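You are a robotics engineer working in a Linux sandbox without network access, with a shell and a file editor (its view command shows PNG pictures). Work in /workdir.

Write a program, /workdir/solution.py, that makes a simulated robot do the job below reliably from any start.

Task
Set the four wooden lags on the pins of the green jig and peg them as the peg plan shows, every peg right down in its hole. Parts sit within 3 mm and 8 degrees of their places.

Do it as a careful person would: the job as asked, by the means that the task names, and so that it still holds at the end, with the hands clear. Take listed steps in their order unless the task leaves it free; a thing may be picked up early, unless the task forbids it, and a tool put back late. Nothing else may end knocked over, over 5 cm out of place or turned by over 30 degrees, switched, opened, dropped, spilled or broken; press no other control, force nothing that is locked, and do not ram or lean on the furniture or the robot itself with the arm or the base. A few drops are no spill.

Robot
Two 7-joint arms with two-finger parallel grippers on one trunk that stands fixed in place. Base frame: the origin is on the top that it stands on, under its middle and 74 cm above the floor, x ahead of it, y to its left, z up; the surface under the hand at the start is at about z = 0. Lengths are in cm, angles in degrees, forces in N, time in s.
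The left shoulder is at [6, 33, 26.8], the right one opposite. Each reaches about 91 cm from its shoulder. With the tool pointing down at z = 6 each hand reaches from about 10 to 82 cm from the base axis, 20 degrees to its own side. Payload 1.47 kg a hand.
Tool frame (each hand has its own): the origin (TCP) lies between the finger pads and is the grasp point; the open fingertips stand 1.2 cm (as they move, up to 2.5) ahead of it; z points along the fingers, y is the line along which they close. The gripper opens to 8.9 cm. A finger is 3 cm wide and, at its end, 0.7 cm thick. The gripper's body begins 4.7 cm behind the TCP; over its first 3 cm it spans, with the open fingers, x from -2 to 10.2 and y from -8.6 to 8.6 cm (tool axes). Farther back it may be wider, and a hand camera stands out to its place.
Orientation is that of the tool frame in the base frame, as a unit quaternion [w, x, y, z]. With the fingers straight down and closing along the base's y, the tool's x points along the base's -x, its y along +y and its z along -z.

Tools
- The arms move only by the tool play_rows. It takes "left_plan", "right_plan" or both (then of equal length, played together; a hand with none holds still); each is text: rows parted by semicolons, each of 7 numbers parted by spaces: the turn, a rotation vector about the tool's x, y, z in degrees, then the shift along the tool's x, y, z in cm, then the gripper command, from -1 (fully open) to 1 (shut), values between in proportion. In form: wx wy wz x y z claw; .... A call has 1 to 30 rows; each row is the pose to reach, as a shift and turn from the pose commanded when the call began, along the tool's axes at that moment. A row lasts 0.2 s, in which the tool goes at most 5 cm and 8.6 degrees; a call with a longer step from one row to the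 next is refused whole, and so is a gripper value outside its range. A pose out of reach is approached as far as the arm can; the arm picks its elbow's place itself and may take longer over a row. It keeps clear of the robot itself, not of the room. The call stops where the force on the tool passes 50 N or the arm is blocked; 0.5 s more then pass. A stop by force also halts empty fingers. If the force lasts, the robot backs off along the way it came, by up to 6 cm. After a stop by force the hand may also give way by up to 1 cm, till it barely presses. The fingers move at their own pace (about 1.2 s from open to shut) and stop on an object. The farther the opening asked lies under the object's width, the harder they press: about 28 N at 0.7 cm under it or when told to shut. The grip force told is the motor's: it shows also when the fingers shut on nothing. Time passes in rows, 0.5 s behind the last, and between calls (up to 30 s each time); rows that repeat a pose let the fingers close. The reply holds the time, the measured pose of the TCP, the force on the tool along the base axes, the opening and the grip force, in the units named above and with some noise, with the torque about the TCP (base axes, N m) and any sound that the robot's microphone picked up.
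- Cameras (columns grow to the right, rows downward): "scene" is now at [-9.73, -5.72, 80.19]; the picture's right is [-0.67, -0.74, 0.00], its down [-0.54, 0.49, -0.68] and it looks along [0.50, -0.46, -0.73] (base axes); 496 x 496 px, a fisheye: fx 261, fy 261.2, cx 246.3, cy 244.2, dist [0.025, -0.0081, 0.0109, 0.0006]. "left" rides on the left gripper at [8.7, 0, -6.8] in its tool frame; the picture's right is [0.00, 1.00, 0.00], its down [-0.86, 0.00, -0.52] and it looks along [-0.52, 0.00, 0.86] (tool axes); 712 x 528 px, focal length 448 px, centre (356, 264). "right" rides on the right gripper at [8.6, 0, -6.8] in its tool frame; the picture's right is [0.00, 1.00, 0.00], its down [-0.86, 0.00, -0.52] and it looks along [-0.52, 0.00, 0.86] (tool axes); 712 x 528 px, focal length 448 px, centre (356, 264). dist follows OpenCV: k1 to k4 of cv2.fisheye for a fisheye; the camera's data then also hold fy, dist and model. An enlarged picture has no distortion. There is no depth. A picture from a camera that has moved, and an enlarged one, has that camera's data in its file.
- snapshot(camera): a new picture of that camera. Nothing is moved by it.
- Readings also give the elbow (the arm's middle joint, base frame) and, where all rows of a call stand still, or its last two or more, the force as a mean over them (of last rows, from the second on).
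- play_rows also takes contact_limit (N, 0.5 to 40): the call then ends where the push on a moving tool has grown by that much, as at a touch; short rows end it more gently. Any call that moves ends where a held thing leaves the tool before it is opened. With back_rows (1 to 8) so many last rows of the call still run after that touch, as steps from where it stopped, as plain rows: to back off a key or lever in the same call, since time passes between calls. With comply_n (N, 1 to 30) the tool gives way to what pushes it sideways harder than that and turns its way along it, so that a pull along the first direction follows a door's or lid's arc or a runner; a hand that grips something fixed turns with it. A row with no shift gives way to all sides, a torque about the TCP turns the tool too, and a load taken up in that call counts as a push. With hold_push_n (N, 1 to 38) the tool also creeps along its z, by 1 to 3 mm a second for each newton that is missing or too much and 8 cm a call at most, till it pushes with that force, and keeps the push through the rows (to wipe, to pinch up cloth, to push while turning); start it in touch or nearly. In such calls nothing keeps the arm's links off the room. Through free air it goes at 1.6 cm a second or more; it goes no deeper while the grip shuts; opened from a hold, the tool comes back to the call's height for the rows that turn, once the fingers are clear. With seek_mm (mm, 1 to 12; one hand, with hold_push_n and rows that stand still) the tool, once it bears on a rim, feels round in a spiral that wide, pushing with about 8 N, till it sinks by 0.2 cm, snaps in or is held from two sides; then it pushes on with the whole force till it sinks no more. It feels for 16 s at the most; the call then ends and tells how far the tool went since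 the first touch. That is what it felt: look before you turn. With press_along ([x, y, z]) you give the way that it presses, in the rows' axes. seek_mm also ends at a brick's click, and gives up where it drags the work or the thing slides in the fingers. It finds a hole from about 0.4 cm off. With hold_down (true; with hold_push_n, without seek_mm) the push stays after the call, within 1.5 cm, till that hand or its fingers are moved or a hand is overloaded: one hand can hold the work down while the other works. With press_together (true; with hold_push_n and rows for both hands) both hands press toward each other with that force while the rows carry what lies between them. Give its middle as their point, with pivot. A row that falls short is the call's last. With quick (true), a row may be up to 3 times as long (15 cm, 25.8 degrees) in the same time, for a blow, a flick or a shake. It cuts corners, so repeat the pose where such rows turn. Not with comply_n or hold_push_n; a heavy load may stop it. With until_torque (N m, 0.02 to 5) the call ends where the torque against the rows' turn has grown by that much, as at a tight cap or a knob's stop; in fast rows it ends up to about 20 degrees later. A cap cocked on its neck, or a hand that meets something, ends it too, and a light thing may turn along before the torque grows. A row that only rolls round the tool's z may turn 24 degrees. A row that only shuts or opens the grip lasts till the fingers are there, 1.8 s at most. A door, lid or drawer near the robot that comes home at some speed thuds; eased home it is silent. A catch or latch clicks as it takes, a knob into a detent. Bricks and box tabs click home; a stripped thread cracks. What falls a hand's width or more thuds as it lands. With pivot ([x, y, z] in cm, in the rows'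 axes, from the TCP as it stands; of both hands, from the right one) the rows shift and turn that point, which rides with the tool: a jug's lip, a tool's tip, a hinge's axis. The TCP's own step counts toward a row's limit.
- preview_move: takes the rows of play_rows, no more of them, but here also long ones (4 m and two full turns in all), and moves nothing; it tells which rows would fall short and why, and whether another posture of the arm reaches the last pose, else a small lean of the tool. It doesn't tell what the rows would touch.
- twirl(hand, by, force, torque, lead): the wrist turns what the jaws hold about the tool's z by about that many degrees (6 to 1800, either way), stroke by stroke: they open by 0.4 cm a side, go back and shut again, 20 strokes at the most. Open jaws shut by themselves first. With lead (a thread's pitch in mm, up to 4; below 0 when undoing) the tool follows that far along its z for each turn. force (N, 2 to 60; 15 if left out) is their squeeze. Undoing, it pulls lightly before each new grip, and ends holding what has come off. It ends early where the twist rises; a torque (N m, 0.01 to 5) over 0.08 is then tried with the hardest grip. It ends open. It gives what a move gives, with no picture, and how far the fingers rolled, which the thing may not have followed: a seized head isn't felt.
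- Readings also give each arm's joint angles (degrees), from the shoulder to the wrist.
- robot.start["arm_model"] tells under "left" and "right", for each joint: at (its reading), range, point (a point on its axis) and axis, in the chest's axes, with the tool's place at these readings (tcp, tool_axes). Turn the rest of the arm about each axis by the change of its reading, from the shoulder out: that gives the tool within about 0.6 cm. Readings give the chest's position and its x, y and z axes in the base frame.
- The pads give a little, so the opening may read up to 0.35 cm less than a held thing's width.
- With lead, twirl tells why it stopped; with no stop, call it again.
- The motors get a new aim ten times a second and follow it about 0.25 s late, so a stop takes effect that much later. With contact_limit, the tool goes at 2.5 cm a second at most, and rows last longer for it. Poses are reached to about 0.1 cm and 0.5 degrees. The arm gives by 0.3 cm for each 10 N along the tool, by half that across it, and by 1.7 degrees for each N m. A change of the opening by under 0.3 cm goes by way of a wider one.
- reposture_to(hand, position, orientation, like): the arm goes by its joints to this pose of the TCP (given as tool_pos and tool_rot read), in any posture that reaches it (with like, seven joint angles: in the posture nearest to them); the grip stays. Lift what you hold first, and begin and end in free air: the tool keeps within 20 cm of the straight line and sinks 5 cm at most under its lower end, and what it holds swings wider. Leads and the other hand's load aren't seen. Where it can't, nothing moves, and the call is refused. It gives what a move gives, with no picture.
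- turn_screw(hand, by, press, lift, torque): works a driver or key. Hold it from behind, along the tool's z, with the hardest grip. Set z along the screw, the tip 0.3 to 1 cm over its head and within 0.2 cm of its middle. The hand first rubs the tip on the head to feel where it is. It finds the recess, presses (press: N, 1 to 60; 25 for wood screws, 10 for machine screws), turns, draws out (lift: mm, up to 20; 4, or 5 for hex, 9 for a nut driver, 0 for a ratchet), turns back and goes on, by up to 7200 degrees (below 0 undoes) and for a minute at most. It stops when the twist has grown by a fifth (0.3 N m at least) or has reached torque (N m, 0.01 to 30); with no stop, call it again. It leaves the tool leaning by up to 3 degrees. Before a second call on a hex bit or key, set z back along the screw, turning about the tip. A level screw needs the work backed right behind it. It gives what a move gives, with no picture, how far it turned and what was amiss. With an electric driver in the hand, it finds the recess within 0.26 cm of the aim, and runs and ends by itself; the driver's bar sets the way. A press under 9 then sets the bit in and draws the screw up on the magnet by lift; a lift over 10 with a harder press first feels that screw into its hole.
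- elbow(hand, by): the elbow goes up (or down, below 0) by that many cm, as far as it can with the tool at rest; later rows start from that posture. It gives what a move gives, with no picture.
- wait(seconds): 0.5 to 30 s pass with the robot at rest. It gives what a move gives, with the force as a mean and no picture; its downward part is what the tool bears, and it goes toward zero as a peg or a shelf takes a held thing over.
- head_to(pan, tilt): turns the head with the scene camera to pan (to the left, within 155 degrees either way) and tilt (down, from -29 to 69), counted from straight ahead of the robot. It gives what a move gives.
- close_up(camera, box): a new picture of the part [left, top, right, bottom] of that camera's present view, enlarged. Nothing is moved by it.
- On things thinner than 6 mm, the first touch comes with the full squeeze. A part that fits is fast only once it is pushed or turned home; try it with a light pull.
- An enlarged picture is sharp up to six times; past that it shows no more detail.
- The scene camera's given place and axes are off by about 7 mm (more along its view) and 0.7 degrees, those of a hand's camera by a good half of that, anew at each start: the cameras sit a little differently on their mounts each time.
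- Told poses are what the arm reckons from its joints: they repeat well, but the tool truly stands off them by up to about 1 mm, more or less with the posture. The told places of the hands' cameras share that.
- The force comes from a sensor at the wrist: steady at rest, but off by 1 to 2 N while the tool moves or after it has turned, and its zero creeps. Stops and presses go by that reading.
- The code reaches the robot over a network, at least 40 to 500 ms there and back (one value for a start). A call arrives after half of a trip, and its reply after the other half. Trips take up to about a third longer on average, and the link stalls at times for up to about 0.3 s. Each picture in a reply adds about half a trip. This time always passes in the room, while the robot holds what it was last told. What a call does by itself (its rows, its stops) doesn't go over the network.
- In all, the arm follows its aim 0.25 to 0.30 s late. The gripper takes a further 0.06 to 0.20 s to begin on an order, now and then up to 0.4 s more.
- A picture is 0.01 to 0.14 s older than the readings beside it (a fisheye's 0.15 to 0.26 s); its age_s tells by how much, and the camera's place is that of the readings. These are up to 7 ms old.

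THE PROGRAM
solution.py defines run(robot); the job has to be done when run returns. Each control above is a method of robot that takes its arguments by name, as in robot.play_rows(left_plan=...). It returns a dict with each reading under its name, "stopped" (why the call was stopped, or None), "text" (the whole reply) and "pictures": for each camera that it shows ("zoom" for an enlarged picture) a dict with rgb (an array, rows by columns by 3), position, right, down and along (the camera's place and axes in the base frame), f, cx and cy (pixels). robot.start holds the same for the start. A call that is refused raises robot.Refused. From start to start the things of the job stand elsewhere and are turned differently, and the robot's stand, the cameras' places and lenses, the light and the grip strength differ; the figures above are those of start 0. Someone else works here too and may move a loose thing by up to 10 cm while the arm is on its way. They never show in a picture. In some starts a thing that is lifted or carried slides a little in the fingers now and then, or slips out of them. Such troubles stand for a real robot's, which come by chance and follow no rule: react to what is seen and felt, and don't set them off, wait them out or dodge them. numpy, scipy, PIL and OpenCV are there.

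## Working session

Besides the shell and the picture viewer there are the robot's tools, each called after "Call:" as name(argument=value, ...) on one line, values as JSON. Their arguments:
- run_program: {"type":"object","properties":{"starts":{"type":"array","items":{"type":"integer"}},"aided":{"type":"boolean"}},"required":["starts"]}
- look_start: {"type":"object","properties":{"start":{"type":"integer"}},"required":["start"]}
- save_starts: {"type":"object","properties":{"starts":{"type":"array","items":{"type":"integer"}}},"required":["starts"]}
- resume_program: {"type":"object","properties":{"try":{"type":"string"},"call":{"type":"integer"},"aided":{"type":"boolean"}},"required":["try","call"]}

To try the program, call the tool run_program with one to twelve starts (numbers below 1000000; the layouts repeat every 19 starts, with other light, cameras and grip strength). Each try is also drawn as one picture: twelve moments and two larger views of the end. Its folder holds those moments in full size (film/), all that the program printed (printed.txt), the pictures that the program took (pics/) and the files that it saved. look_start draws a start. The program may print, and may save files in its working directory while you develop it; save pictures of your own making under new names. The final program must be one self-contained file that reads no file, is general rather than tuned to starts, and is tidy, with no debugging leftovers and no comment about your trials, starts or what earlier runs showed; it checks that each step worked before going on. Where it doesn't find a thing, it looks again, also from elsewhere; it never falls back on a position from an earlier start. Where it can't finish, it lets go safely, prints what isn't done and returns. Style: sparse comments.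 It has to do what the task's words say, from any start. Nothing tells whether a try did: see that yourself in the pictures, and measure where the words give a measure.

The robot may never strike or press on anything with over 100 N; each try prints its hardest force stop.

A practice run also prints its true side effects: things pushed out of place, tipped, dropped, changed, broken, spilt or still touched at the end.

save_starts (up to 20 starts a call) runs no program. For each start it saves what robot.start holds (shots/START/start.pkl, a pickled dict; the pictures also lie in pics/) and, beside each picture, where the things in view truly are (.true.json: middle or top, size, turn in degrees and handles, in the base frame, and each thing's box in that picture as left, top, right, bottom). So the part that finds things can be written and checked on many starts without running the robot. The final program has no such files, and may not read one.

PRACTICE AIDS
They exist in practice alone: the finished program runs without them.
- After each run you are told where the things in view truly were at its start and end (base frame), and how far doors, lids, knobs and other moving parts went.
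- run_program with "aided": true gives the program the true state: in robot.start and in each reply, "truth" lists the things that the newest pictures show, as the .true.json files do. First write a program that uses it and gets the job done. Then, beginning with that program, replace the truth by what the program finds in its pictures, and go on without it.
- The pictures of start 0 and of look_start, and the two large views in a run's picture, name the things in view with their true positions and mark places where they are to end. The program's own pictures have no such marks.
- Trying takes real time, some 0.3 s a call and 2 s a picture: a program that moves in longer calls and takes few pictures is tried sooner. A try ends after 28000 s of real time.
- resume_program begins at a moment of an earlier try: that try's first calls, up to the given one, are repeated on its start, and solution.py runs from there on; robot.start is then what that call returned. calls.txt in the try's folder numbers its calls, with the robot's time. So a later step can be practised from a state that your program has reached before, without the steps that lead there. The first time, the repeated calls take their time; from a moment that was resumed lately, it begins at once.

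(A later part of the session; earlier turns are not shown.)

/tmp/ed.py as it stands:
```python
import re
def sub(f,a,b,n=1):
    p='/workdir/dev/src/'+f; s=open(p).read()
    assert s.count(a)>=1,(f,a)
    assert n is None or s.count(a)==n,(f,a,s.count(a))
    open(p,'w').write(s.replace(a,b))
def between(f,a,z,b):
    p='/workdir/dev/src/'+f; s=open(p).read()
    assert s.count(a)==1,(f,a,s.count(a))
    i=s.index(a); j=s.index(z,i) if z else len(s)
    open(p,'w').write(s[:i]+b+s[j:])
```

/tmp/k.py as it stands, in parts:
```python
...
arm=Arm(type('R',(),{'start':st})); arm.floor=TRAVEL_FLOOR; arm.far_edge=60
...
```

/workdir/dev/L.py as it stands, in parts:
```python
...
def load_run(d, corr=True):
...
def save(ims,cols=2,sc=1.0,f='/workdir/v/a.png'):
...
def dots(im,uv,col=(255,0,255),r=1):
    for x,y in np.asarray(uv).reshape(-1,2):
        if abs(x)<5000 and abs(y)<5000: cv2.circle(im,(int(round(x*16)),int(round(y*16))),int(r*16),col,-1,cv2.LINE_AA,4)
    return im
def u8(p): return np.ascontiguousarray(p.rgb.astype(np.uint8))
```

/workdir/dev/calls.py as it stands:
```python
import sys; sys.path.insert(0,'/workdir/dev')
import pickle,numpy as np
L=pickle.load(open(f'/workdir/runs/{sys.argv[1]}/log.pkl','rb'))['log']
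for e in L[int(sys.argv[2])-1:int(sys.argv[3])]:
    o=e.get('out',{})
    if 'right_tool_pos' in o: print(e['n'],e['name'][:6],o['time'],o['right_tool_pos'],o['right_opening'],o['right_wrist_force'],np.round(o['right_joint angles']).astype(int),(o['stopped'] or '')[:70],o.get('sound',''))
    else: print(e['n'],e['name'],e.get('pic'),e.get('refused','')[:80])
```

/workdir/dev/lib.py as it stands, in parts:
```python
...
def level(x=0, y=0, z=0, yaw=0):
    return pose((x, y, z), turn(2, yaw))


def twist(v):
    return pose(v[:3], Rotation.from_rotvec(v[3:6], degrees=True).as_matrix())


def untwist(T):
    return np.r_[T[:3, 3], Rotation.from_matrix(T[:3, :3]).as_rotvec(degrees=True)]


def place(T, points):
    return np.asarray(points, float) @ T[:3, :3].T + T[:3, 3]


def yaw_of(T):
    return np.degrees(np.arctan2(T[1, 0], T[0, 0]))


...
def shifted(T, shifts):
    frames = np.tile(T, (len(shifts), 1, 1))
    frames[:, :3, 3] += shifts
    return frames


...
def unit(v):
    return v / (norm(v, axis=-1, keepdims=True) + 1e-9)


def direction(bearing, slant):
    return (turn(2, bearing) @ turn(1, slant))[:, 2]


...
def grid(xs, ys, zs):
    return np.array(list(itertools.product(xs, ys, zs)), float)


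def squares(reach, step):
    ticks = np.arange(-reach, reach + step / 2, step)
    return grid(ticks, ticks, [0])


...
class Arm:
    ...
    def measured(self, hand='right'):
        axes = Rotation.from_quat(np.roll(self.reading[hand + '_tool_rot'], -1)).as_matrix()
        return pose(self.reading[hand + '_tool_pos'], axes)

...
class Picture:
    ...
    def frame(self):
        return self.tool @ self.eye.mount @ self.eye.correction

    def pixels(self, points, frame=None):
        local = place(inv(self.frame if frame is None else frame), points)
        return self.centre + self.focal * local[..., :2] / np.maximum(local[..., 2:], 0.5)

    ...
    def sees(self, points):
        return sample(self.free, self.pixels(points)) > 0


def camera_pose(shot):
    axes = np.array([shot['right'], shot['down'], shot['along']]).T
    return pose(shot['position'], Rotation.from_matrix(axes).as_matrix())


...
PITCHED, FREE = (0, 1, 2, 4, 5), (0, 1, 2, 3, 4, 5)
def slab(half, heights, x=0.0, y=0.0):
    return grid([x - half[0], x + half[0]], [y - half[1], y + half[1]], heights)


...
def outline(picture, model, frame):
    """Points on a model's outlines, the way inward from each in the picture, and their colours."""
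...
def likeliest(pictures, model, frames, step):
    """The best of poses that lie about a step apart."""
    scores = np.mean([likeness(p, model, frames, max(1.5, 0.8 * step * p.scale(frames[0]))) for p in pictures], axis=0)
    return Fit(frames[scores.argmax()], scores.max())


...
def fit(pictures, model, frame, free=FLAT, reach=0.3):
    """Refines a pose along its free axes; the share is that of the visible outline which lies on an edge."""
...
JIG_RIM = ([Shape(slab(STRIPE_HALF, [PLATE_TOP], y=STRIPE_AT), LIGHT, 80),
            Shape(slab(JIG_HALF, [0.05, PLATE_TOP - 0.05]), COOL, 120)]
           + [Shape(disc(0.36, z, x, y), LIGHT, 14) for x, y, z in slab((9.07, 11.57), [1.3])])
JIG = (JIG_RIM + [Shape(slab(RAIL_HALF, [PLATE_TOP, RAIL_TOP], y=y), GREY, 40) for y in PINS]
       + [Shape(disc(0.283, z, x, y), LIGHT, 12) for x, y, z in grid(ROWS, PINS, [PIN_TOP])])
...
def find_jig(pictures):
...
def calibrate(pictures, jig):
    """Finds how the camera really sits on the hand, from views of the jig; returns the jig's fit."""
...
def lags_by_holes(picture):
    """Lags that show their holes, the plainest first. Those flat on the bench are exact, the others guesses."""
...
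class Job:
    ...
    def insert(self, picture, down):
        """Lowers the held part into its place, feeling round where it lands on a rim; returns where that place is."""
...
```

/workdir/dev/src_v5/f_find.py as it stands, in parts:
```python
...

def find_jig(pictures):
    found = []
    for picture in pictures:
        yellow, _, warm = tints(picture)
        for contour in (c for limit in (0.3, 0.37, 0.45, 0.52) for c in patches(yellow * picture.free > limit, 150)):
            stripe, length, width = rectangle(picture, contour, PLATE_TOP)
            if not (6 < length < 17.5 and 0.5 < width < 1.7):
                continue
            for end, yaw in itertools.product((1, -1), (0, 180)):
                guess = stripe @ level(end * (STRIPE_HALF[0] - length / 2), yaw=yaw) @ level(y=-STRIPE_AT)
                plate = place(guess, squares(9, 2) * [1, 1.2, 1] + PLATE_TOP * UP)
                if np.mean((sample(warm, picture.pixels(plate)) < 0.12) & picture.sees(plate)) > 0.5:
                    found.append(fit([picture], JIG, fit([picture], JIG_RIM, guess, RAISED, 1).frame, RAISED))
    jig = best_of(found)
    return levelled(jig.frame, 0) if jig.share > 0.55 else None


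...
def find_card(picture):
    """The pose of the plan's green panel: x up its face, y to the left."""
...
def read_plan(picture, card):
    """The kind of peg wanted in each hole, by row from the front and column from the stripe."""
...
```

View /workdir/v/a.png

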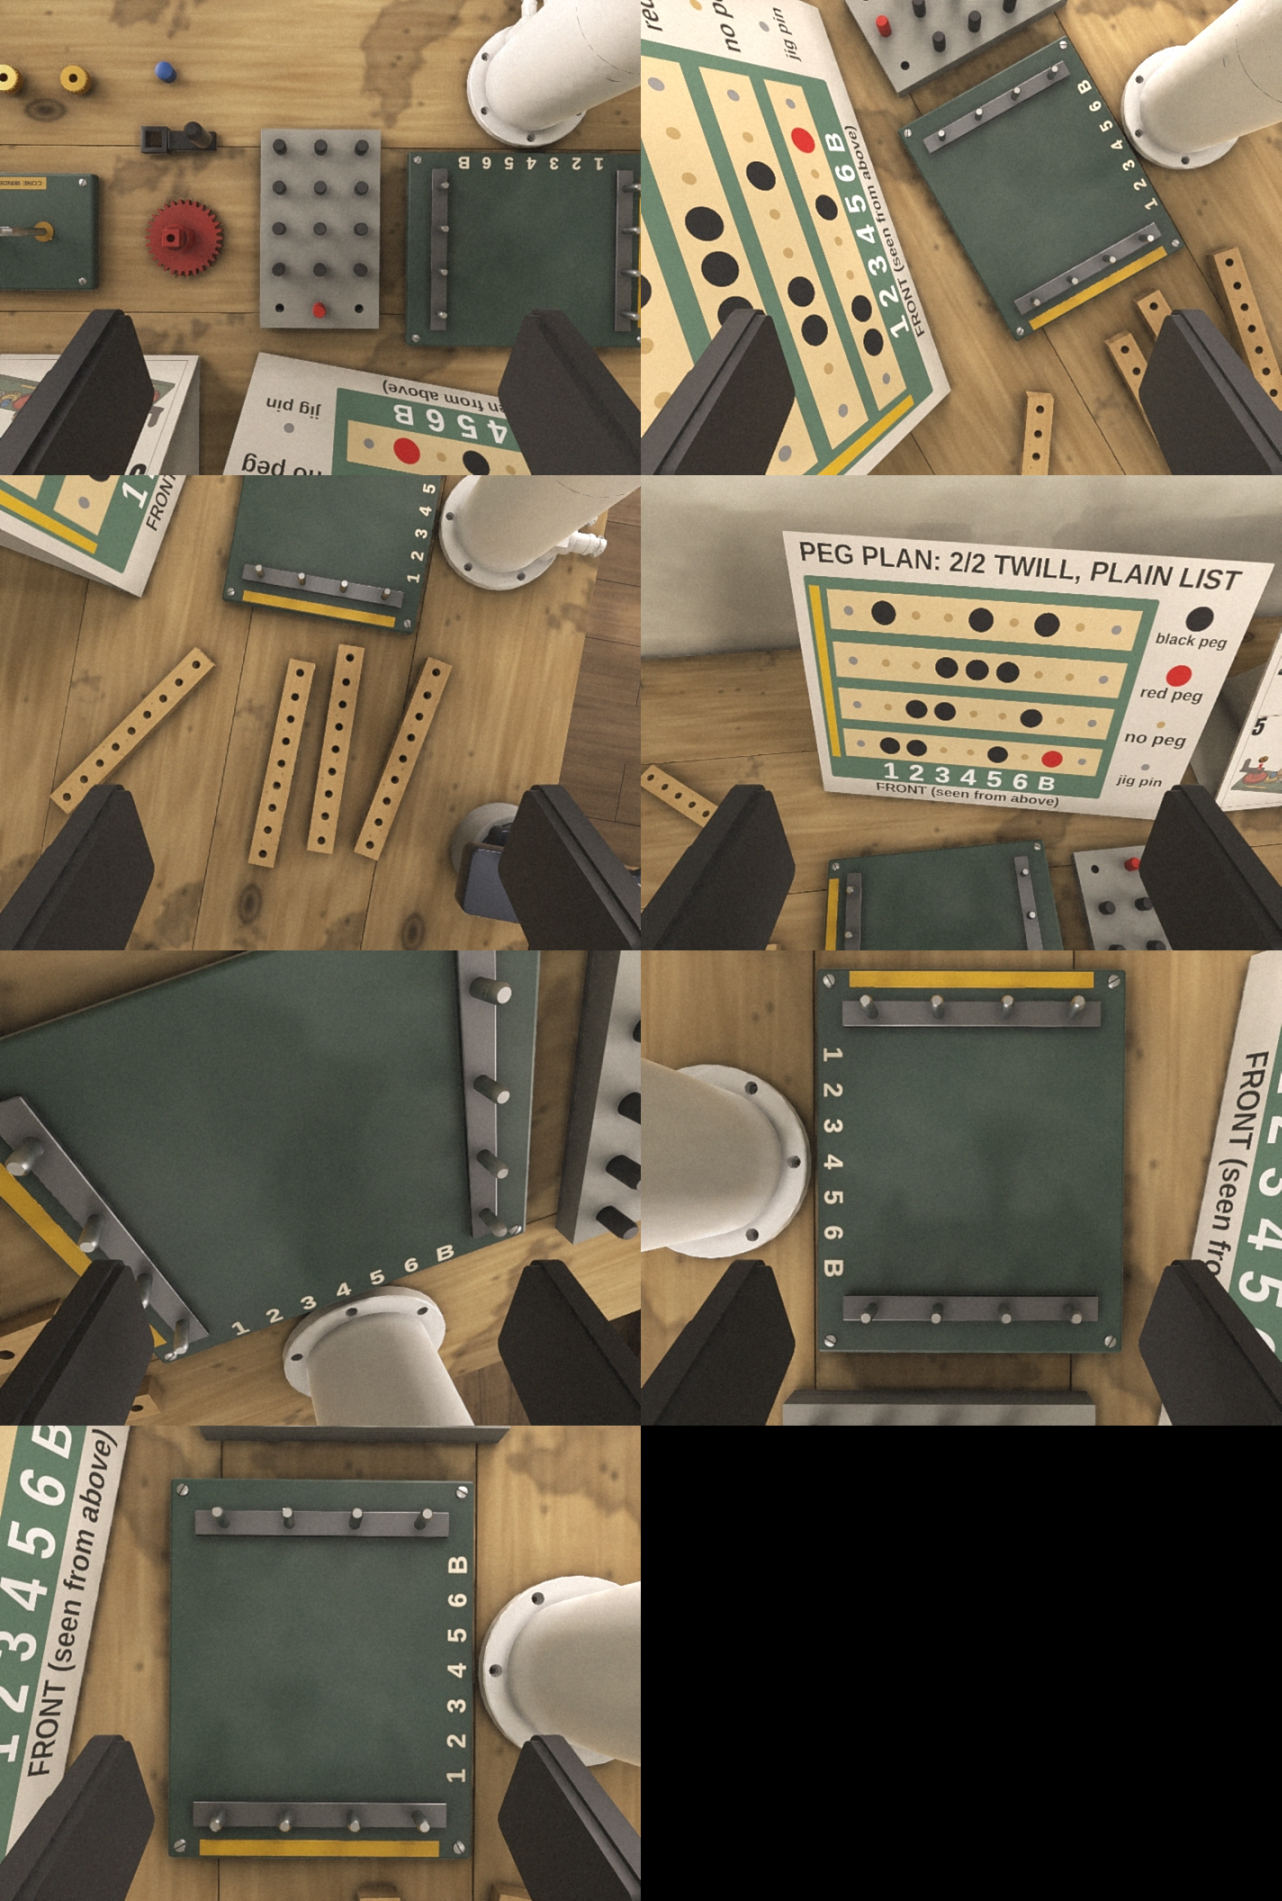

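```bash
cd /workdir; cat > /tmp/c1.py <<'E'
import sys; sys.path.insert(0,'/workdir/dev')
from L import *
R=load_run('028_start146',corr=False)
P=[R.P[k] for k in range(1,8)]
jig=find_jig(P[:3]); print(jig[:3,3],yaw_of(jig))
pics=P[4:7]+[p for p in P[:3] if p.sees(place(jig, slab((6, 8), [1]))).all()]
guesses = np.vstack([shifted(jig @ level(yaw=yaw), squares(2, 0.2)) for yaw in (-1, 0, 1)])
ims=[]
for p in pics:
    g=likeliest([p], JIG_RIM, guesses, 0.2); f=fit([p],JIG,g.frame,FREE,0.5)
    print(g.share,g.frame[:3,3],f.share,untwist(f.frame))
    f2=fit([p],JIG,f.frame,FREE,0.5); print('   again',f2.share,untwist(f2.frame))
    im=u8(p); dots(im,p.pixels(place(f.frame,outline(p,JIG,f.frame)[0])),r=1.2); ims.append(im)
save(ims,2,0.9)
f=calibrate(pics,jig); print(f.share,untwist(f.frame),untwist(R.eye.correction))
f=calibrate(pics,f.frame); print(f.share,untwist(f.frame),untwist(R.eye.correction))
E
python3 /tmp/c1.py
```

```text
[ 22.663 -33.815   0.   ] -0.6141496258269445
0.39415219533357687 [ 23.063 -32.215   0.   ] 0.3378839590443686 [ 22.969 -32.216   0.049   0.212  -0.204  -0.343]
   again 0.34812286689419797 [ 22.901 -32.18    0.027   0.372  -0.451  -0.505]
0.342866986989975 [ 22.663 -33.015   0.   ] 0.3225058004640371 [ 22.843 -32.741  -0.16   -3.832   0.07   -0.352]
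   again 0.3271461716937355 [ 22.781 -32.754  -0.168  -3.577   0.011  -0.249]
0.5029439209949358 [ 23.263 -32.615   0.   ] 0.42657342657342656 [ 23.231 -32.989   0.296   1.464   1.25    0.11 ]
   again 0.48484848484848486 [ 23.301 -33.119   0.322   3.21    2.854   0.796]
0.34112260507982833 [ 22.063 -32.615   0.   ] 0.49025069637883006 [ 22.27  -32.821   0.776  -2.927   1.892   0.064]
   again 0.5818713450292398 [ 22.381 -32.955   1.311  -2.614   0.983  -0.143]
0.42240771651268005 [ 21.663 -32.815   0.   ] 0.47453703703703703 [ 21.503 -32.909  -0.221  -0.417  -0.02   -0.678]
   again 0.4976851851851852 [ 21.493 -32.902  -0.22   -0.413  -0.138  -0.663]
0.4146341463414634 [ 22.937 -32.83    0.      0.      0.     -0.564] [ 0.444 -0.295  0.906 -1.069 -0.764  0.267]
0.6302054414214325 [ 22.897 -32.78    0.      0.      0.      0.768] [ 0.008  0.152  1.718 -1.068  0.081 -1.232]
```

View /workdir/v/a.png

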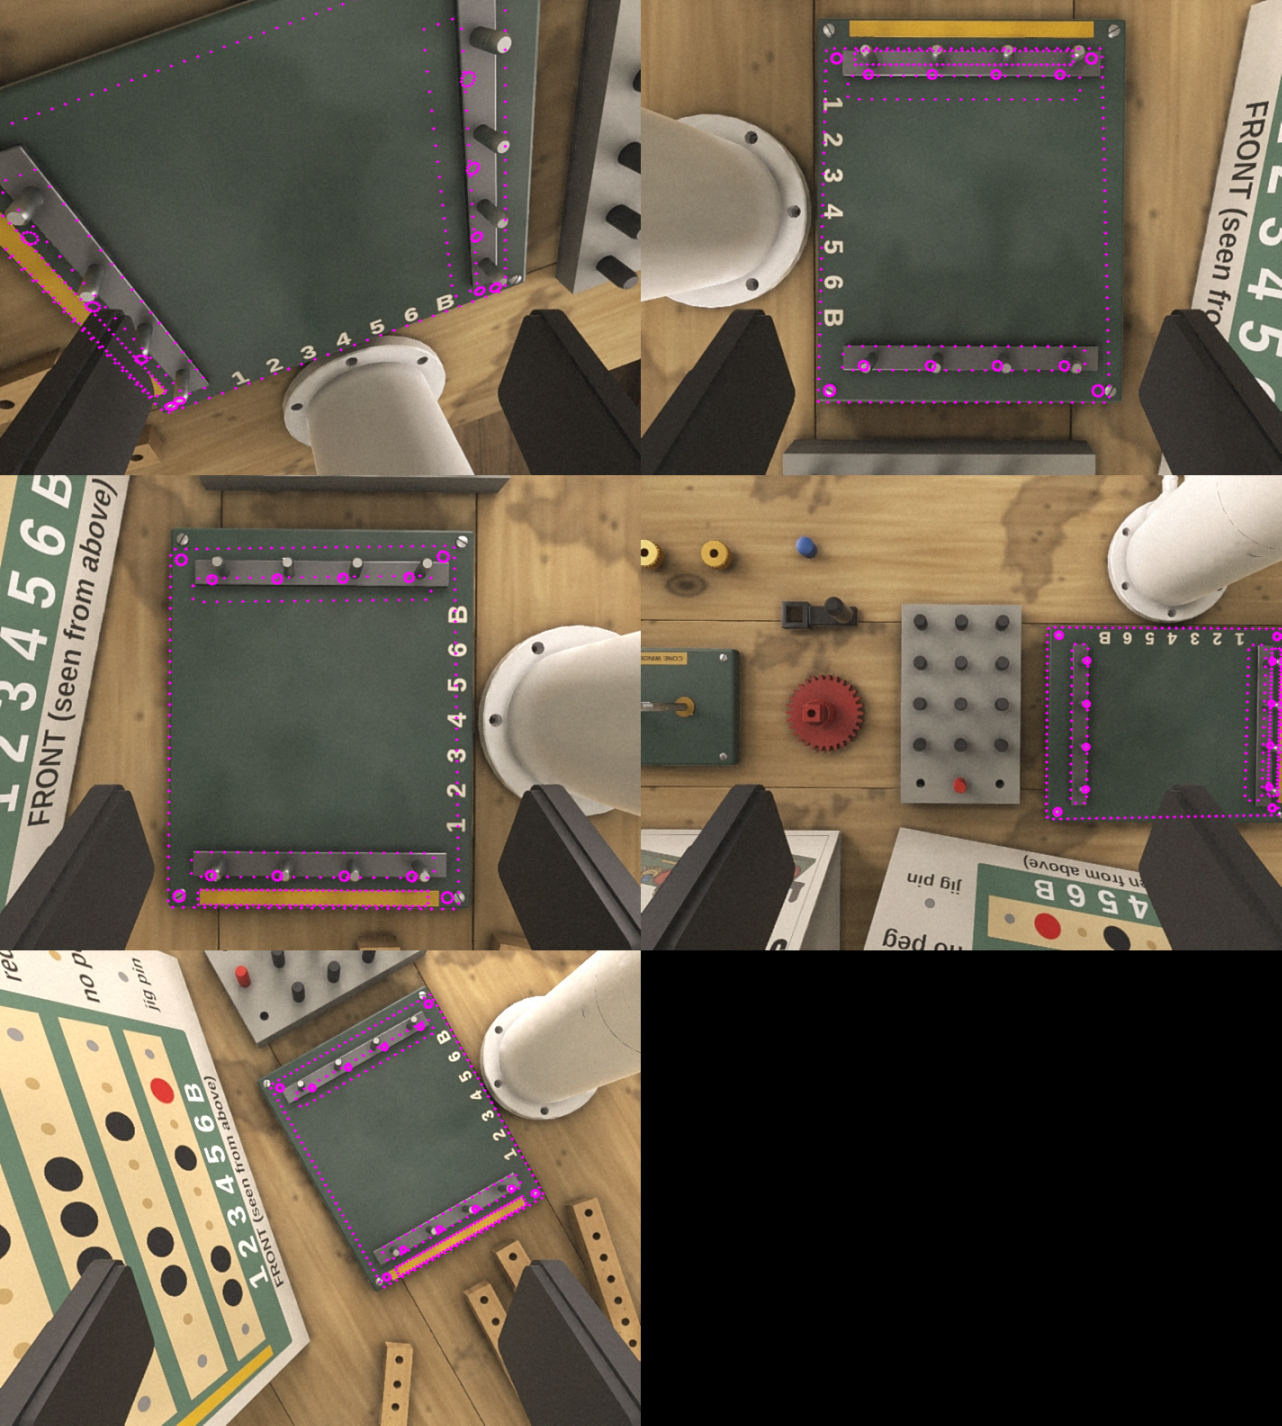

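```bash
cd /workdir; cat > /tmp/c2.py <<'E'
import re,glob,numpy as np
np.set_printoptions(precision=2,suppress=True,linewidth=200)
D={}
for f in sorted(glob.glob('/workdir/runs/*/notes.txt')):
    for l in open(f):
        m=re.search(r'calibrated (\S+) \[.*?\] \S+ \[(.*?)\]',l)
        if m and float(m[1])>0.6: D[f.split('start')[1].split('/')[0]]=np.r_[float(m[1]),np.array(m[2].split(),float)]
A=np.array(list(D.values())); print(len(A)); print(A.mean(0),A.std(0),A.min(0),A.max(0)); print(np.sort(A[:,3])); print(np.sort(A[:,0]))
E
python3 /tmp/c2.py; ls shots | wc -l; ls runs/027_start155/pics | grep png | tr '\n' ' '; cat runs/027_start155/pics/076_right.json
```

```text
67
[ 0.85 -0.   -0.05  0.29  0.02  0.04 -0.03] [0.03 0.26 0.25 0.44 0.26 0.26 0.26] [ 0.75 -0.58 -0.51 -0.7  -0.57 -0.49 -0.95] [0.91 0.47 0.6  1.3  0.57 0.66 0.62]
[-0.7  -0.63 -0.39 -0.38 -0.32 -0.29 -0.27 -0.26 -0.2  -0.12 -0.11 -0.11 -0.1  -0.1  -0.08 -0.08 -0.07 -0.07 -0.04 -0.    0.03  0.06  0.07  0.08  0.14  0.14  0.14  0.2   0.22  0.22  0.23  0.23  0.26
  0.28  0.28  0.31  0.34  0.36  0.38  0.38  0.39  0.4   0.41  0.43  0.44  0.47  0.53  0.56  0.57  0.57  0.6   0.61  0.61  0.64  0.66  0.68  0.73  0.77  0.89  0.89  0.91  0.92  0.97  1.07  1.24  1.25
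  1.3 ]
[0.75 0.78 0.79 0.8  0.81 0.81 0.81 0.81 0.82 0.82 0.82 0.82 0.83 0.83 0.83 0.83 0.83 0.84 0.84 0.84 0.84 0.84 0.84 0.84 0.85 0.85 0.85 0.85 0.85 0.85 0.85 0.86 0.86 0.86 0.86 0.86 0.86 0.86 0.86
 0.86 0.86 0.86 0.86 0.86 0.87 0.87 0.87 0.87 0.87 0.87 0.87 0.87 0.87 0.88 0.88 0.88 0.88 0.88 0.89 0.89 0.89 0.89 0.89 0.89 0.89 0.9  0.91]
20
000_left.png 000_right.png 000_scene.png 004_right.png 006_right.png 008_right.png 011_right.png 014_right.png 016_right.png 019_right.png 021_right.png 024_right.png 029_right.png 033_right.png 038_right.png 040_right.png 046_right.png 050_right.png 054_right.png 059_right.png 061_right.png 067_right.png 072_right.png 076_right.png 082_right.png 084_right.png 090_right.png 094_right.png 101_right.png 103_right.png 105_right.png 108_right.png 110_right.png 112_right.png 115_right.png 118_right.png 120_right.png 122_right.png 124_right.png 127_right.png 129_right.png 131_right.png 133_right.png 136_right.png 138_right.png 140_right.png 142_right.png 145_right.png 147_right.png 149_right.png 151_right.png {"position": [12.18, -12.37, 14.06], "right": [-0.9458, 0.3247, -0.0023], "down": [0.3194, 0.9288, -0.1883], "along": [-0.059, -0.1789, -0.9822], "f": 447.9, "cx": 356.0, "cy": 264.0, "age_s": 0.044}
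```

```bash
cd /workdir; nproc; cat > /tmp/e.py <<'E'
import sys; sys.path.insert(0,'/workdir/dev')
from ed import *
sub('f_find.py',"""    guesses = np.vstack([shifted(jig @ level(yaw=yaw), squares(2, 0.2)) for yaw in (-1, 0, 1)])
    frames = [fit([p], JIG, likeliest([p], JIG_RIM, guesses, 0.2).frame, FREE, 0.5).frame for p in pictures]
""","""    frames = [jig_near(picture, jig).frame for picture in pictures]
""")
sub('f_find.py',"""def find_jig(pictures):
""","""def jig_near(picture, guess):
    \"\"\"The jig as one picture shows it, by a camera whose place may be off in any direction.\"\"\"
    for reach, step in ((2.8, 0.4), (0.6, 0.15)):
        ticks = np.arange(-reach, reach + step / 2, step)
        shifts = grid(ticks, ticks, [0])[:, None] + ticks[::2, None] * 1.5 * unit(picture.frame[:3, 3] - guess[:3, 3])
        guesses = np.vstack([shifted(guess @ level(yaw=yaw), np.vstack(shifts)) for yaw in (-4 * step, 0, 4 * step)])
        guess = likeliest([picture], JIG_RIM, guesses, step).frame
    return fit([picture], JIG, guess, FREE, 0.4)


def find_jig(pictures):
""")
E
python3 /tmp/e.py; python3 dev/build.py; cat > dev/t_cal.py <<'E'
import os; os.environ['OMP_NUM_THREADS']=os.environ['OPENBLAS_NUM_THREADS']='1'
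import sys,re,time; sys.path.insert(0,'/workdir/dev')
from L import *
from multiprocessing import Pool
cv2.setNumThreads(0)
S=float(sys.argv[1])
def one(d):
    N=open(d+'/notes.txt').read()
    m=re.search(r' p(\d+)\] calibrated (\S+) \[(.*?)\]',N); 
    if not m: return
    pj=int(re.search(r' p(\d+)\] jig',N)[1]); pc=int(re.search(r' p(\d+)\] card',N)[1]); pk=int(m[1])
    R=load_run(d); rng=np.random.default_rng(int(d.split('start')[1])+int(sys.argv[2]))
    e=rng.choice([-1,1],6)*rng.uniform(0.3,1,6)*S*np.array([.26,.26,.5,.26,.26,.26])
    if '146' in d: e*=0
    else: R.eye.mount_true=R.eye.mount@R.eye.correction
    P=[R.P[k] for k in range(1,pk+1)]
    R.eye.mount=R.eye.mount@R.eye.correction@inv(twist(e)); R.eye.correction=np.eye(4)
    t=time.process_time()
    jig=find_jig(P[pj-3:pj])
    if jig is None: return d[14:],'NOJIG',e
    card=find_card(P[pc-1]); plan=card is not None and read_plan(P[pc-1],card)
    pics=P[pc:pk]+[p for p in P[:pj] if p.sees(place(jig, slab((6, 8), [1]))).all()]
    f=calibrate(pics,jig)
    err=untwist(R.eye.correction)-e
    ok=f.share>0.7 and abs(err[:3]).max()<0.2 and plan and len(plan)==13
    return d[14:],'ok' if ok else 'BAD',round(f.share,2),e,err,f.frame[:2,3],round(time.process_time()-t,1),plan and len(plan)
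ds=[d for r in ('018','021','022','026','028') for d in sorted(glob.glob(f'/workdir/runs/{r}_*'))]
with Pool(os.cpu_count()) as p: out=[o for o in p.map(one,ds) if o]
print(sum(o[1]=='ok' for o in out),len(out)); 
for o in out:
    if o[1]!='ok': print(*o)
E_=np.array([o[4] for o in out if o[1]=='ok']); print(abs(E_).max(0),np.mean([o[6] for o in out if o[1]=='ok']))
E
time python3 dev/t_cal.py 5 0
```

```text
2
1951 lines
48 49
028_start146 BAD 0.73 [ 0.  0. -0. -0.  0. -0.] [-0.66   0.23   1.835 -0.894  0.796 -0.874] [ 22.969 -32.837] 2.0 13
[0.07  0.083 0.014 0.144 0.152 0.37 ] 2.0395833333333333
real	1m2.982s
user	1m37.891s
sys	0m8.646s
```

```bash
cd /workdir; cat > /tmp/c1.py <<'E'
import sys; sys.path.insert(0,'/workdir/dev')
from L import *
R=load_run('028_start146',corr=False)
P=[R.P[k] for k in range(1,8)]
jig=find_jig(P[:3]); print(jig[:3,3],yaw_of(jig))
pics=P[4:7]+[p for p in P[:3] if p.sees(place(jig, slab((6, 8), [1]))).all()]
ims=[]
for p in pics:
    f=jig_near(p,jig); print(f.share,untwist(f.frame))
for k in range(3):
    f=calibrate(pics,jig); jig=f.frame; print(f.share,untwist(f.frame),untwist(R.eye.correction))
for p in pics:
    g=fit([p],JIG,jig,FREE); print(g.share,untwist(g.frame))
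    im=u8(p); dots(im,p.pixels(place(f.frame,outline(p,JIG,f.frame)[0])),r=1); ims.append(im)
save(ims[:4],2,1)
print([(l.middle,yaw_of(l.frame)) for l in lags_by_holes(P[2])]); print([t for t in P[2].truth if 'lag' in str(t)])
E
python3 /tmp/c1.py; grep -h calibrated runs/02[126]_*/notes.txt | awk '{print $7,$8,$9}' | tr '\n' ';'
```

```text
[ 22.663 -33.815   0.   ] -0.6141496258269445
0.8044280442804428 [ 24.267 -33.078   1.143   0.629  -0.585  -0.733]
0.9014423076923077 [ 23.291 -32.187   1.914   0.901   0.111  -0.475]
0.9011764705882352 [ 22.642 -33.502   1.685  -0.218  -0.164  -0.548]
0.8380566801619433 [ 22.462 -32.895   1.738  -0.398   0.127  -0.517]
0.9074074074074074 [ 22.469 -33.436   1.782  -0.499   0.231  -0.564]
0.7269230769230769 [ 22.969 -32.837   0.      0.      0.      0.428] [-0.66   0.23   1.835 -0.894  0.796 -0.874]
0.7166574432761483 [ 22.983 -32.863   0.      0.      0.      0.318] [-0.627  0.371  1.876 -0.661  0.736 -0.79 ]
0.7177642501383509 [ 22.983 -32.863   0.      0.      0.      0.315] [-0.628  0.372  1.876 -0.66   0.737 -0.788]
0.3333333333333333 [ 22.985 -32.762   0.071   0.019   0.066   1.035]
0.9014423076923077 [ 22.985 -32.866   0.034   0.239  -0.616   0.322]
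0.9035294117647059 [ 22.91  -32.822  -0.183   0.441   0.574   0.239]
0.8502024291497976 [ 23.032 -32.963   0.166   0.366  -0.533   0.27 ]
0.9074074074074074 [ 22.975 -32.881  -0.044   0.435   0.544   0.227]
[(array([11.768, -7.835,  0.7  ]), np.float64(79.40984157924036)), (array([18.672, -7.562,  0.7  ]), np.float64(91.50068960860112)), (array([23.797, -5.165,  0.7  ]), np.float64(88.71647288523131)), (array([39.202, -5.713,  0.7  ]), np.float64(56.027747268011524)), (array([18.549, -5.176,  0.455]), np.float64(91.14967401825729)), (array([ 11.126, -10.102,   1.119]), np.float64(80.99239951453316)), (array([18.78 , -9.923,  1.17 ]), np.float64(91.88858701136662)), (array([23.913, -2.704,  0.157]), np.float64(89.0907465241085)), (array([12.152, -5.51 ,  0.679]), np.float64(77.91307316464118)), (array([37.227, -7.732,  2.224]), np.float64(54.082633284980176)), (array([23.639, -7.577,  1.463]), np.float64(88.37578541494312)), (array([18.507, -2.832,  0.548]), np.float64(90.9217625091157)), (array([ 18.724, -12.239,   1.889]), np.float64(92.17396245531963)), (array([ 10.746, -12.376,   1.332]), np.float64(81.43038324089429)), (array([12.381, -3.18 ,  0.79 ]), np.float64(77.39940591249739)), (array([ 18.938, -12.231,   1.81 ]), np.float64(92.10960251839522)), (array([35.796, -9.596,  2.712]), np.float64(-126.25249885515788)), (array([23.966, -0.336,  0.187]), np.float64(89.24747830503144)), (array([23.463, -9.927,  2.527]), np.float64(88.02577808256088)), (array([ 23.697, -12.19 ,   2.891]), np.float64(87.58658891513745))]
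[{'name': 'dobby lag', 'centre': [11.9, -7.8, 0.7], 'size': [21.2, 2.6, 1.4], 'yaw': -101.0, 'tilt': 0, 'foot_top_z': [0.0, 1.4]}, {'name': 'dobby lag', 'centre': [18.8, -7.6, 0.7], 'size': [21.2, 2.6, 1.4], 'yaw': -89.0, 'tilt': 0, 'foot_top_z': [0.0, 1.4]}, {'name': 'dobby lag', 'centre': [24.0, -5.2, 0.7], 'size': [21.2, 2.6, 1.4], 'yaw': -92.0, 'tilt': 0, 'foot_top_z': [0.0, 1.4]}, {'name': 'dobby lag', 'centre': [39.5, -5.8, 0.7], 'size': [21.2, 2.6, 1.4], 'yaw': -124.0, 'tilt': 0, 'foot_top_z': [0.0, 1.4]}]
22.94 -42.99] 0.01;23.01 -43.04] -0.03;22.96 -33.02] 0.09;22.95 -33. ];22.97 -42.97] 0.02;23.07 -32.95] -0.17;23.02 -28.01] 0.17;22.95 -33.01] 0.10;23.02 -43.04] 0.44;23.03 -38.03] -0.03;23. -43.] 0.09;22.9 -43. ];22.98 -37.98] -0.10;23.01 -33. ];22.96 -43.01] -0.15;22.99 -33.02] -0.06;22.95 -42.98] 0.05;23.03 -33.01] 0.06;22.98 -32.96] 0.05;23.01 -43.01] 0.14;23.03 -43.02] 0.08;22.96 -32.98] 0.02;22.96 -33.04] -0.02;22.93 -43.01] 0.05;23.01 -33.03] -0.03;22.98 -27.97] 0.03;23. -32.96] 0.22;22.94 -43.02] -0.13;23.02 -38.03] 0.00;22.97 -43.02] 0.09;23.03 -43.08] -0.02;22.99 -37.99] 0.14;22.95 -33.07] 0.17;23.01 -42.96] 0.18;22.99 -32.99] -0.23;22.98 -42.96] 0.01;
```

```bash
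cd /workdir; cat > /tmp/c1.py <<'E'
import sys; sys.path.insert(0,'/workdir/dev')
from L import *
R=load_run('028_start146',corr=False)
jig=level(23,-33)
ims=[]
for k in (1,2,5,6,7,12,13,14,19,26):
    p=R.P[k]
    f=jig_near(p,jig); f=fit([p],JIG,f.frame,FREE)
    print(k,round(f.share,2),untwist(inv(p.frame)@jig@inv(f.frame)@p.frame),p.focal)
    if k in(5,12):
        im=u8(p); dots(im,p.pixels(place(f.frame,outline(p,JIG,f.frame)[0])),r=1); ims.append(im)
save(ims,2,0.9)
print(R.start['chest axes'],R.start['chest position'], untwist(R.eye.mount))
E
python3 /tmp/c1.py
```

```text
1 0.84 [-0.408  0.633  1.898 -0.12   0.4   -0.517] 447.9
2 0.91 [-0.221  0.323  1.74  -0.554  0.048 -0.561] 447.9
5 0.8 [-0.345  0.268  1.648 -0.23   1.078 -0.223] 447.9
6 0.9 [-0.328  0.386  1.896 -0.9    0.118 -0.472] 447.9
7 0.91 [-0.441  0.403  1.686 -0.218  0.165 -0.548] 447.9
12 0.84 [-0.362  0.291  1.649 -0.193  1.105 -0.237] 447.9
13 0.91 [-0.345  0.347  1.927 -0.973  0.094 -0.458] 447.9
14 0.89 [-0.434  0.4    1.673 -0.197  0.145 -0.569] 447.9
19 0.8 [-0.33   0.303  1.65  -0.2    1.09  -0.222] 447.9
26 0.83 [-0.342  0.271  1.635 -0.219  1.074 -0.23 ] 447.9
[[1.0, -0.0004, 0.0], [0.0004, 1.0, 0.0], [0.0, 0.0, 1.0]] [0.0, -0.01, 26.81] [  8.751   0.024  -6.978 -24.289 -24.383  87.486]
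```

View /workdir/v/a.png

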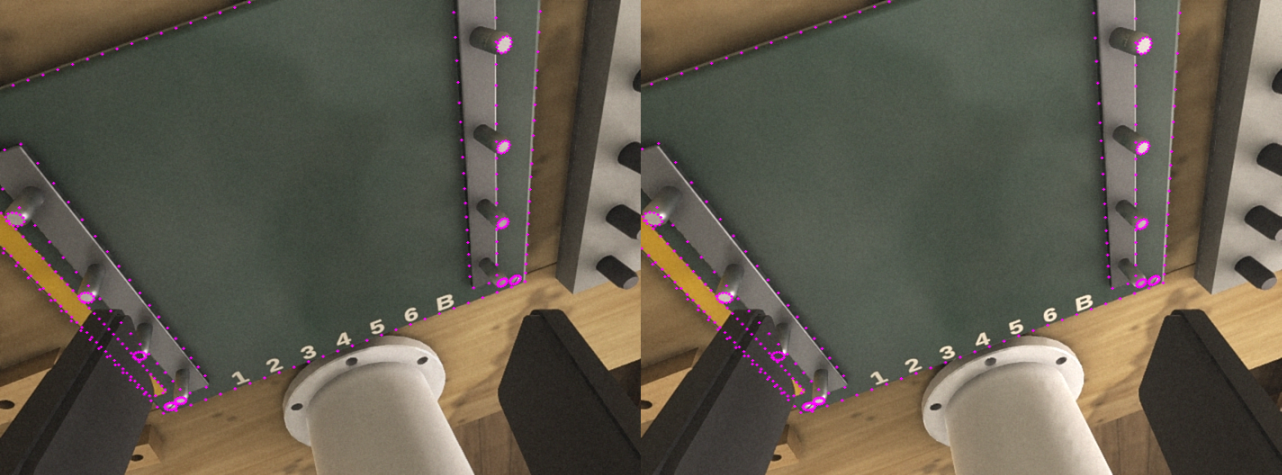

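```bash
cd /workdir; cat > /tmp/c3.py <<'E'
import os; os.environ['OMP_NUM_THREADS']=os.environ['OPENBLAS_NUM_THREADS']='1'
import sys,re; sys.path.insert(0,'/workdir/dev')
from L import *
from multiprocessing import Pool
def one(d):
    N=open(d+'/notes.txt').read()
    m=re.search(r' p(\d+)\] calibrated (\S+) \[(.*?)\]',N); pk=int(m[1])
    R=load_run(d,corr=False); jig=level(23,round((float(m[3].split()[1])+3)/5)*5-3)
    V=[];A=[]
    for k in (pk-2,pk-1,pk):
        p=R.P[k]; f=jig_near(p,jig); f=fit([p],JIG,f.frame,FREE)
        V.append(untwist(inv(p.frame)@jig@inv(f.frame)@p.frame))
        e=[e for e in R.log if e.get('pic')==k][0]; R.arm.reading=e['last']
        A.append(norm(untwist(inv(R.arm.measured())@p.tool)[3:]))
    V=np.array(V); return d[14:],int(d.split('start')[1])%19,m[2],V[0]-V[1:].mean(0),V[1]-V[2],np.array(A)
ds=[d for r in ('022','026','028') for d in sorted(glob.glob(f'/workdir/runs/{r}_*'))]
np.set_printoptions(precision=2,floatmode='fixed',sign=' ')
with Pool(2) as p:
    for o in p.map(one,ds): print(*o)
E
python3 /tmp/c3.py; python3 dev/calls.py 028_start146 8 16 | cut -c1-260
```

```text
022_start122 8 0.86 [ 1.09 -1.09  2.15  2.60 -5.89 -3.26] [-0.83 -0.26 -1.81  0.85  0.46 -0.31] [ 0.09  0.09  0.08]
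022_start123 9 0.86 [ 0.03 -0.08 -0.03 -0.11  0.05  0.07] [ 0.06 -0.03  0.02  0.00 -0.11 -0.01] [ 0.17  0.14  0.12]
022_start124 10 0.87 [-2.74  0.57  4.82 -0.36  0.26 -0.04] [-0.01 -0.08 -0.02 -0.03  0.17 -0.01] [ 0.13  0.12  0.13]
022_start125 11 0.86 [-0.00 -0.06 -0.05 -0.15 -0.04  0.04] [ 0.04 -0.03 -0.02 -0.00 -0.03  0.02] [ 0.18  0.07  0.11]
022_start126 12 0.88 [-0.00 -0.02 -0.04  0.09  0.10  0.08] [ 0.01 -0.06 -0.00 -0.10  0.19 -0.00] [ 0.22  0.23  0.07]
022_start127 13 0.88 [-0.06 -0.03 -0.03 -0.09  0.15  0.08] [ 0.07 -0.08 -0.00 -0.06 -0.25 -0.01] [ 0.29  0.13  0.22]
022_start128 14 0.87 [-2.71 -0.05  3.43 -2.66  3.05 -1.05] [-3.07 -2.00  1.09 -4.49  4.77 -1.78] [ 0.19  0.16  0.14]
022_start129 15 0.89 [-0.14  0.57  0.35  1.06 -0.26  0.34] [-0.02  0.01  0.02  0.01 -0.01  0.04] [ 0.19  0.14  0.10]
022_start130 16 0.84 [-2.02  2.09  4.23  2.77 -0.96  0.79] [-0.09 -0.10 -0.01 -0.13  0.06 -0.08] [ 0.25  0.14  0.12]
022_start131 17 0.84 [-0.01 -0.02 -0.06  0.06 -0.02  0.05] [-0.03  0.02  0.04 -0.05  0.19 -0.03] [ 0.09  0.08  0.03]
022_start132 18 0.86 [-0.04 -0.10 -0.00 -0.06 -0.07  0.01] [-0.01 -0.01 -0.02  0.13  0.10 -0.01] [ 0.18  0.26  0.25]
022_start133 0 0.88 [-1.99  0.99  3.81  0.78 -0.19  0.18] [ 0.04 -0.12  0.00 -0.12  0.14  0.01] [ 0.14  0.13  0.09]
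026_start134 1 0.86 [ 0.02 -0.08 -0.04 -0.13  0.00  0.03] [ 0.05 -0.05 -0.01  0.02 -0.14  0.02] [ 0.07  0.07  0.14]
026_start135 2 0.86 [ 3.33  1.57  6.49  0.45 -0.02  0.12] [ 0.79  0.64  2.00 -0.73 -0.64  0.24] [ 0.13  0.06  0.09]
026_start136 3 0.90 [-1.31  1.68  4.27 -0.09  0.28  0.04] [ 0.03 -0.02 -0.00 -0.18 -0.11  0.01] [ 0.21  0.08  0.11]
026_start137 4 0.89 [-2.24  0.30  3.80 -0.38  0.39 -0.03] [ 0.01 -0.05 -0.04  0.03  0.21  0.03] [ 0.13  0.07  0.08]
026_start138 5 0.85 [ 0.32 -0.29 -0.78  0.04 -0.43  0.25] [ 0.65 -0.48 -1.57  0.58 -0.82  0.32] [ 0.16  0.18  0.10]
026_start139 6 0.80 [-2.26  0.81  4.05  0.62 -0.01  0.18] [-0.05  0.00 -0.01  0.11  0.11  0.11] [ 0.28  0.27  0.20]
026_start140 7 0.85 [-2.24  0.99  3.97  0.81 -0.39  0.22] [-0.09 -0.09 -0.05  0.02  0.01 -0.01] [ 0.07  0.15  0.10]
026_start141 8 0.85 [ 0.03 -0.09 -0.07  0.02 -0.09  0.03] [-0.01  0.08  0.00  0.12  0.07  0.03] [ 0.13  0.07  0.17]
026_start142 9 0.81 [ 0.04 -0.03 -0.28 -0.01 -0.26 -0.13] [-0.08 -0.09  0.40  0.43  0.09  0.08] [ 0.18  0.13  0.09]
026_start143 10 0.83 [ 0.01 -0.02 -0.02 -0.10  0.03  0.09] [ 0.02 -0.00  0.01 -0.18 -0.04  0.05] [ 0.20  0.16  0.08]
026_start144 11 0.83 [-0.09 -0.03 -0.04 -0.00  0.18 -0.11] [-0.07 -0.09 -0.01 -0.17  0.12  0.02] [ 0.35  0.11  0.13]
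026_start145 12 0.84 [-1.27 -0.27  2.07 -1.39  0.51 -0.16] [ 0.04 -0.02  0.03 -0.17  0.03  0.17] [ 0.09  0.18  0.44]
028_start146 13 0.41 [ 0.04 -0.13 -0.14  0.33  0.94  0.29] [ 0.11 -0.02  0.21 -0.68 -0.05  0.08] [ 0.18  0.30  0.20]
028_start147 14 0.82 [ 3.86  0.82  1.44  2.64 -2.41  1.11] [ 3.48  1.42 -4.85  6.68 -3.85  1.94] [ 0.16  0.39  0.15]
028_start155 3 0.89 [ 0.02 -0.08 -0.08 -0.06 -0.02  0.05] [-0.00 -0.03  0.02 -0.04  0.02 -0.00] [ 0.06  0.08  0.07]
8 repost 14.8 [25.27, -34.83, 40.63] 8.87 [-2.2, 1.9, -0.7] [ -57  -73   -9  149 -137  -69  120]  
9 snapshot 4 
10 repost 18.8 [26.49, -32.48, 12.6] 8.87 [-1.3, 3.1, 0.2] [  9 -42   2 169  -9  62  32]  
11 snapshot 5 
12 repost 23.1 [22.64, -37.69, 18.63] 8.87 [-1.2, 1.8, -0.1] [ -48  -45    2  161   22   88 -142]  
13 snapshot 6 
14 repost 29.4 [22.71, -29.96, 18.66] 8.87 [-1.1, 1.9, -0.1] [ 41 -48   1 163 -21  87 138]  
15 snapshot 7 
16 repost 32.2 [22.87, -50.98, 33.52] 8.87 [-0.9, 1.4, -0.3] [-18 -48   1 142 -29  93 103]  
```

```bash
cd /workdir; cat > /tmp/c1.py <<'E'
import sys; sys.path.insert(0,'/workdir/dev')
from L import *
R=load_run('028_start146',corr=False)
jig=level(23,-33)
Ps=[];Fs=[];Q=[]
for k in (1,2,3,4,5,6,7):
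    p=R.P[k]
    R.eye.correction=twist([-.35,.37,1.75,-.4,.4,-.45])
    f=fit([p],JIG,likeliest([p],JIG_RIM,shifted(jig,squares(1,.1)),.1).frame,FREE); f=fit([p],JIG,f.frame,FREE)
    rel=inv(p.frame)@f.frame; R.eye.correction=np.eye(4)
    e=[e for e in R.log if e.get('pic')==k][0]
    print(k,round(f.share,2),untwist(inv(p.frame)@jig@inv(rel)),np.round(e['last']['right_joint angles']),untwist(inv(p.frame)@camera_pose(e['shot'])))
    Ps.append(p.frame); Fs.append(rel); Q.append(np.array(e['last']['right_joint angles']))
W=[1,1,1,.4,.4,.4]
def res(v): return np.array([untwist(inv(jig@twist(v[6:12]))@P@twist(v[:6])@F)*W for P,F in zip(Ps,Fs)])
s=least_squares(lambda v:res(v).ravel(),np.zeros(12)); print(s.x); print(res(s.x))
C=R.arm.chain
def res2(v): return np.array([untwist(inv(jig)@C.frames(q+v[6:])[-1]@inv(C.frames(q)[-1])@P@twist(v[:6])@F)*W for P,F,q in zip(Ps,Fs,Q)])
s=least_squares(lambda v:np.r_[res2(v).ravel(),v[6:]*.05],np.zeros(13)); print(s.x); print(res2(s.x))
E
python3 /tmp/c1.py
```

```text
1 0.84 [-0.412  0.633  1.898 -0.119  0.405 -0.518] [-34. -18.   0. 118. -17. 106. 146.] [-0.026 -0.109  0.027 -0.    -0.     0.   ]
2 0.91 [-0.221  0.323  1.74  -0.553  0.048 -0.561] [ 18. -19.   5. 120. -18. 104. 142.] [ 0.032 -0.061  0.06  -0.    -0.    -0.   ]
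3 0.96 [-0.111  0.071  1.758 -0.995 -0.172 -0.617] [ 68. -14.   4. 115. -14. 108. 152.] [ 0.049  0.018  0.059  0.     0.    -0.   ]
4 0.88 [-0.085  0.102  2.23  -1.806  0.228 -0.282] [ -57.  -73.   -9.  149. -137.  -69.  120.] [-0.044 -0.02  -0.014 -0.     0.     0.   ]
5 0.8 [-0.345  0.268  1.648 -0.23   1.078 -0.223] [  9. -42.   2. 169.  -9.  62.  32.] [ 0.005  0.15   0.142 -0.    -0.     0.   ]
6 0.9 [-0.328  0.386  1.896 -0.899  0.118 -0.472] [ -48.  -45.    2.  161.   22.   88. -142.] [-0.096 -0.034  0.008  0.    -0.     0.   ]
7 0.9 [-0.441  0.403  1.686 -0.218  0.165 -0.548] [ 41. -48.   1. 163. -21.  87. 138.] [ 0.072  0.001  0.062 -0.     0.    -0.   ]
[-0.281  0.369  1.169 -0.732  0.17  -0.562  0.047  0.142  0.635  0.169 -0.178  0.004]
[[ 0.121 -0.181  0.023 -0.161 -0.174  0.015]
 [ 0.014  0.03  -0.062  0.019  0.078 -0.001]
 [-0.165 -0.054  0.065 -0.195  0.188 -0.023]
 [ 0.123 -0.04   0.125 -0.143 -0.353  0.109]
 [ 0.093  0.216 -0.135  0.343  0.136 -0.137]
 [ 0.024 -0.042  0.096 -0.001  0.051  0.034]
 [-0.211  0.072 -0.112  0.138  0.074  0.003]]
[-0.24   0.245  1.726 -0.681  0.474 -0.174 -0.076  0.219  0.396  0.045 -0.314 -0.3   -0.007]
[[ 0.036 -0.087 -0.005 -0.111 -0.142  0.042]
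 [ 0.039  0.015 -0.036 -0.018  0.058  0.029]
 [-0.059  0.011  0.114 -0.207  0.088  0.001]
 [-0.024  0.037  0.05  -0.104 -0.096 -0.   ]
 [-0.014 -0.033 -0.068  0.031  0.044 -0.007]
 [ 0.025  0.003 -0.047 -0.081  0.028 -0.014]
 [-0.046 -0.048 -0.019  0.031 -0.018  0.024]]
```

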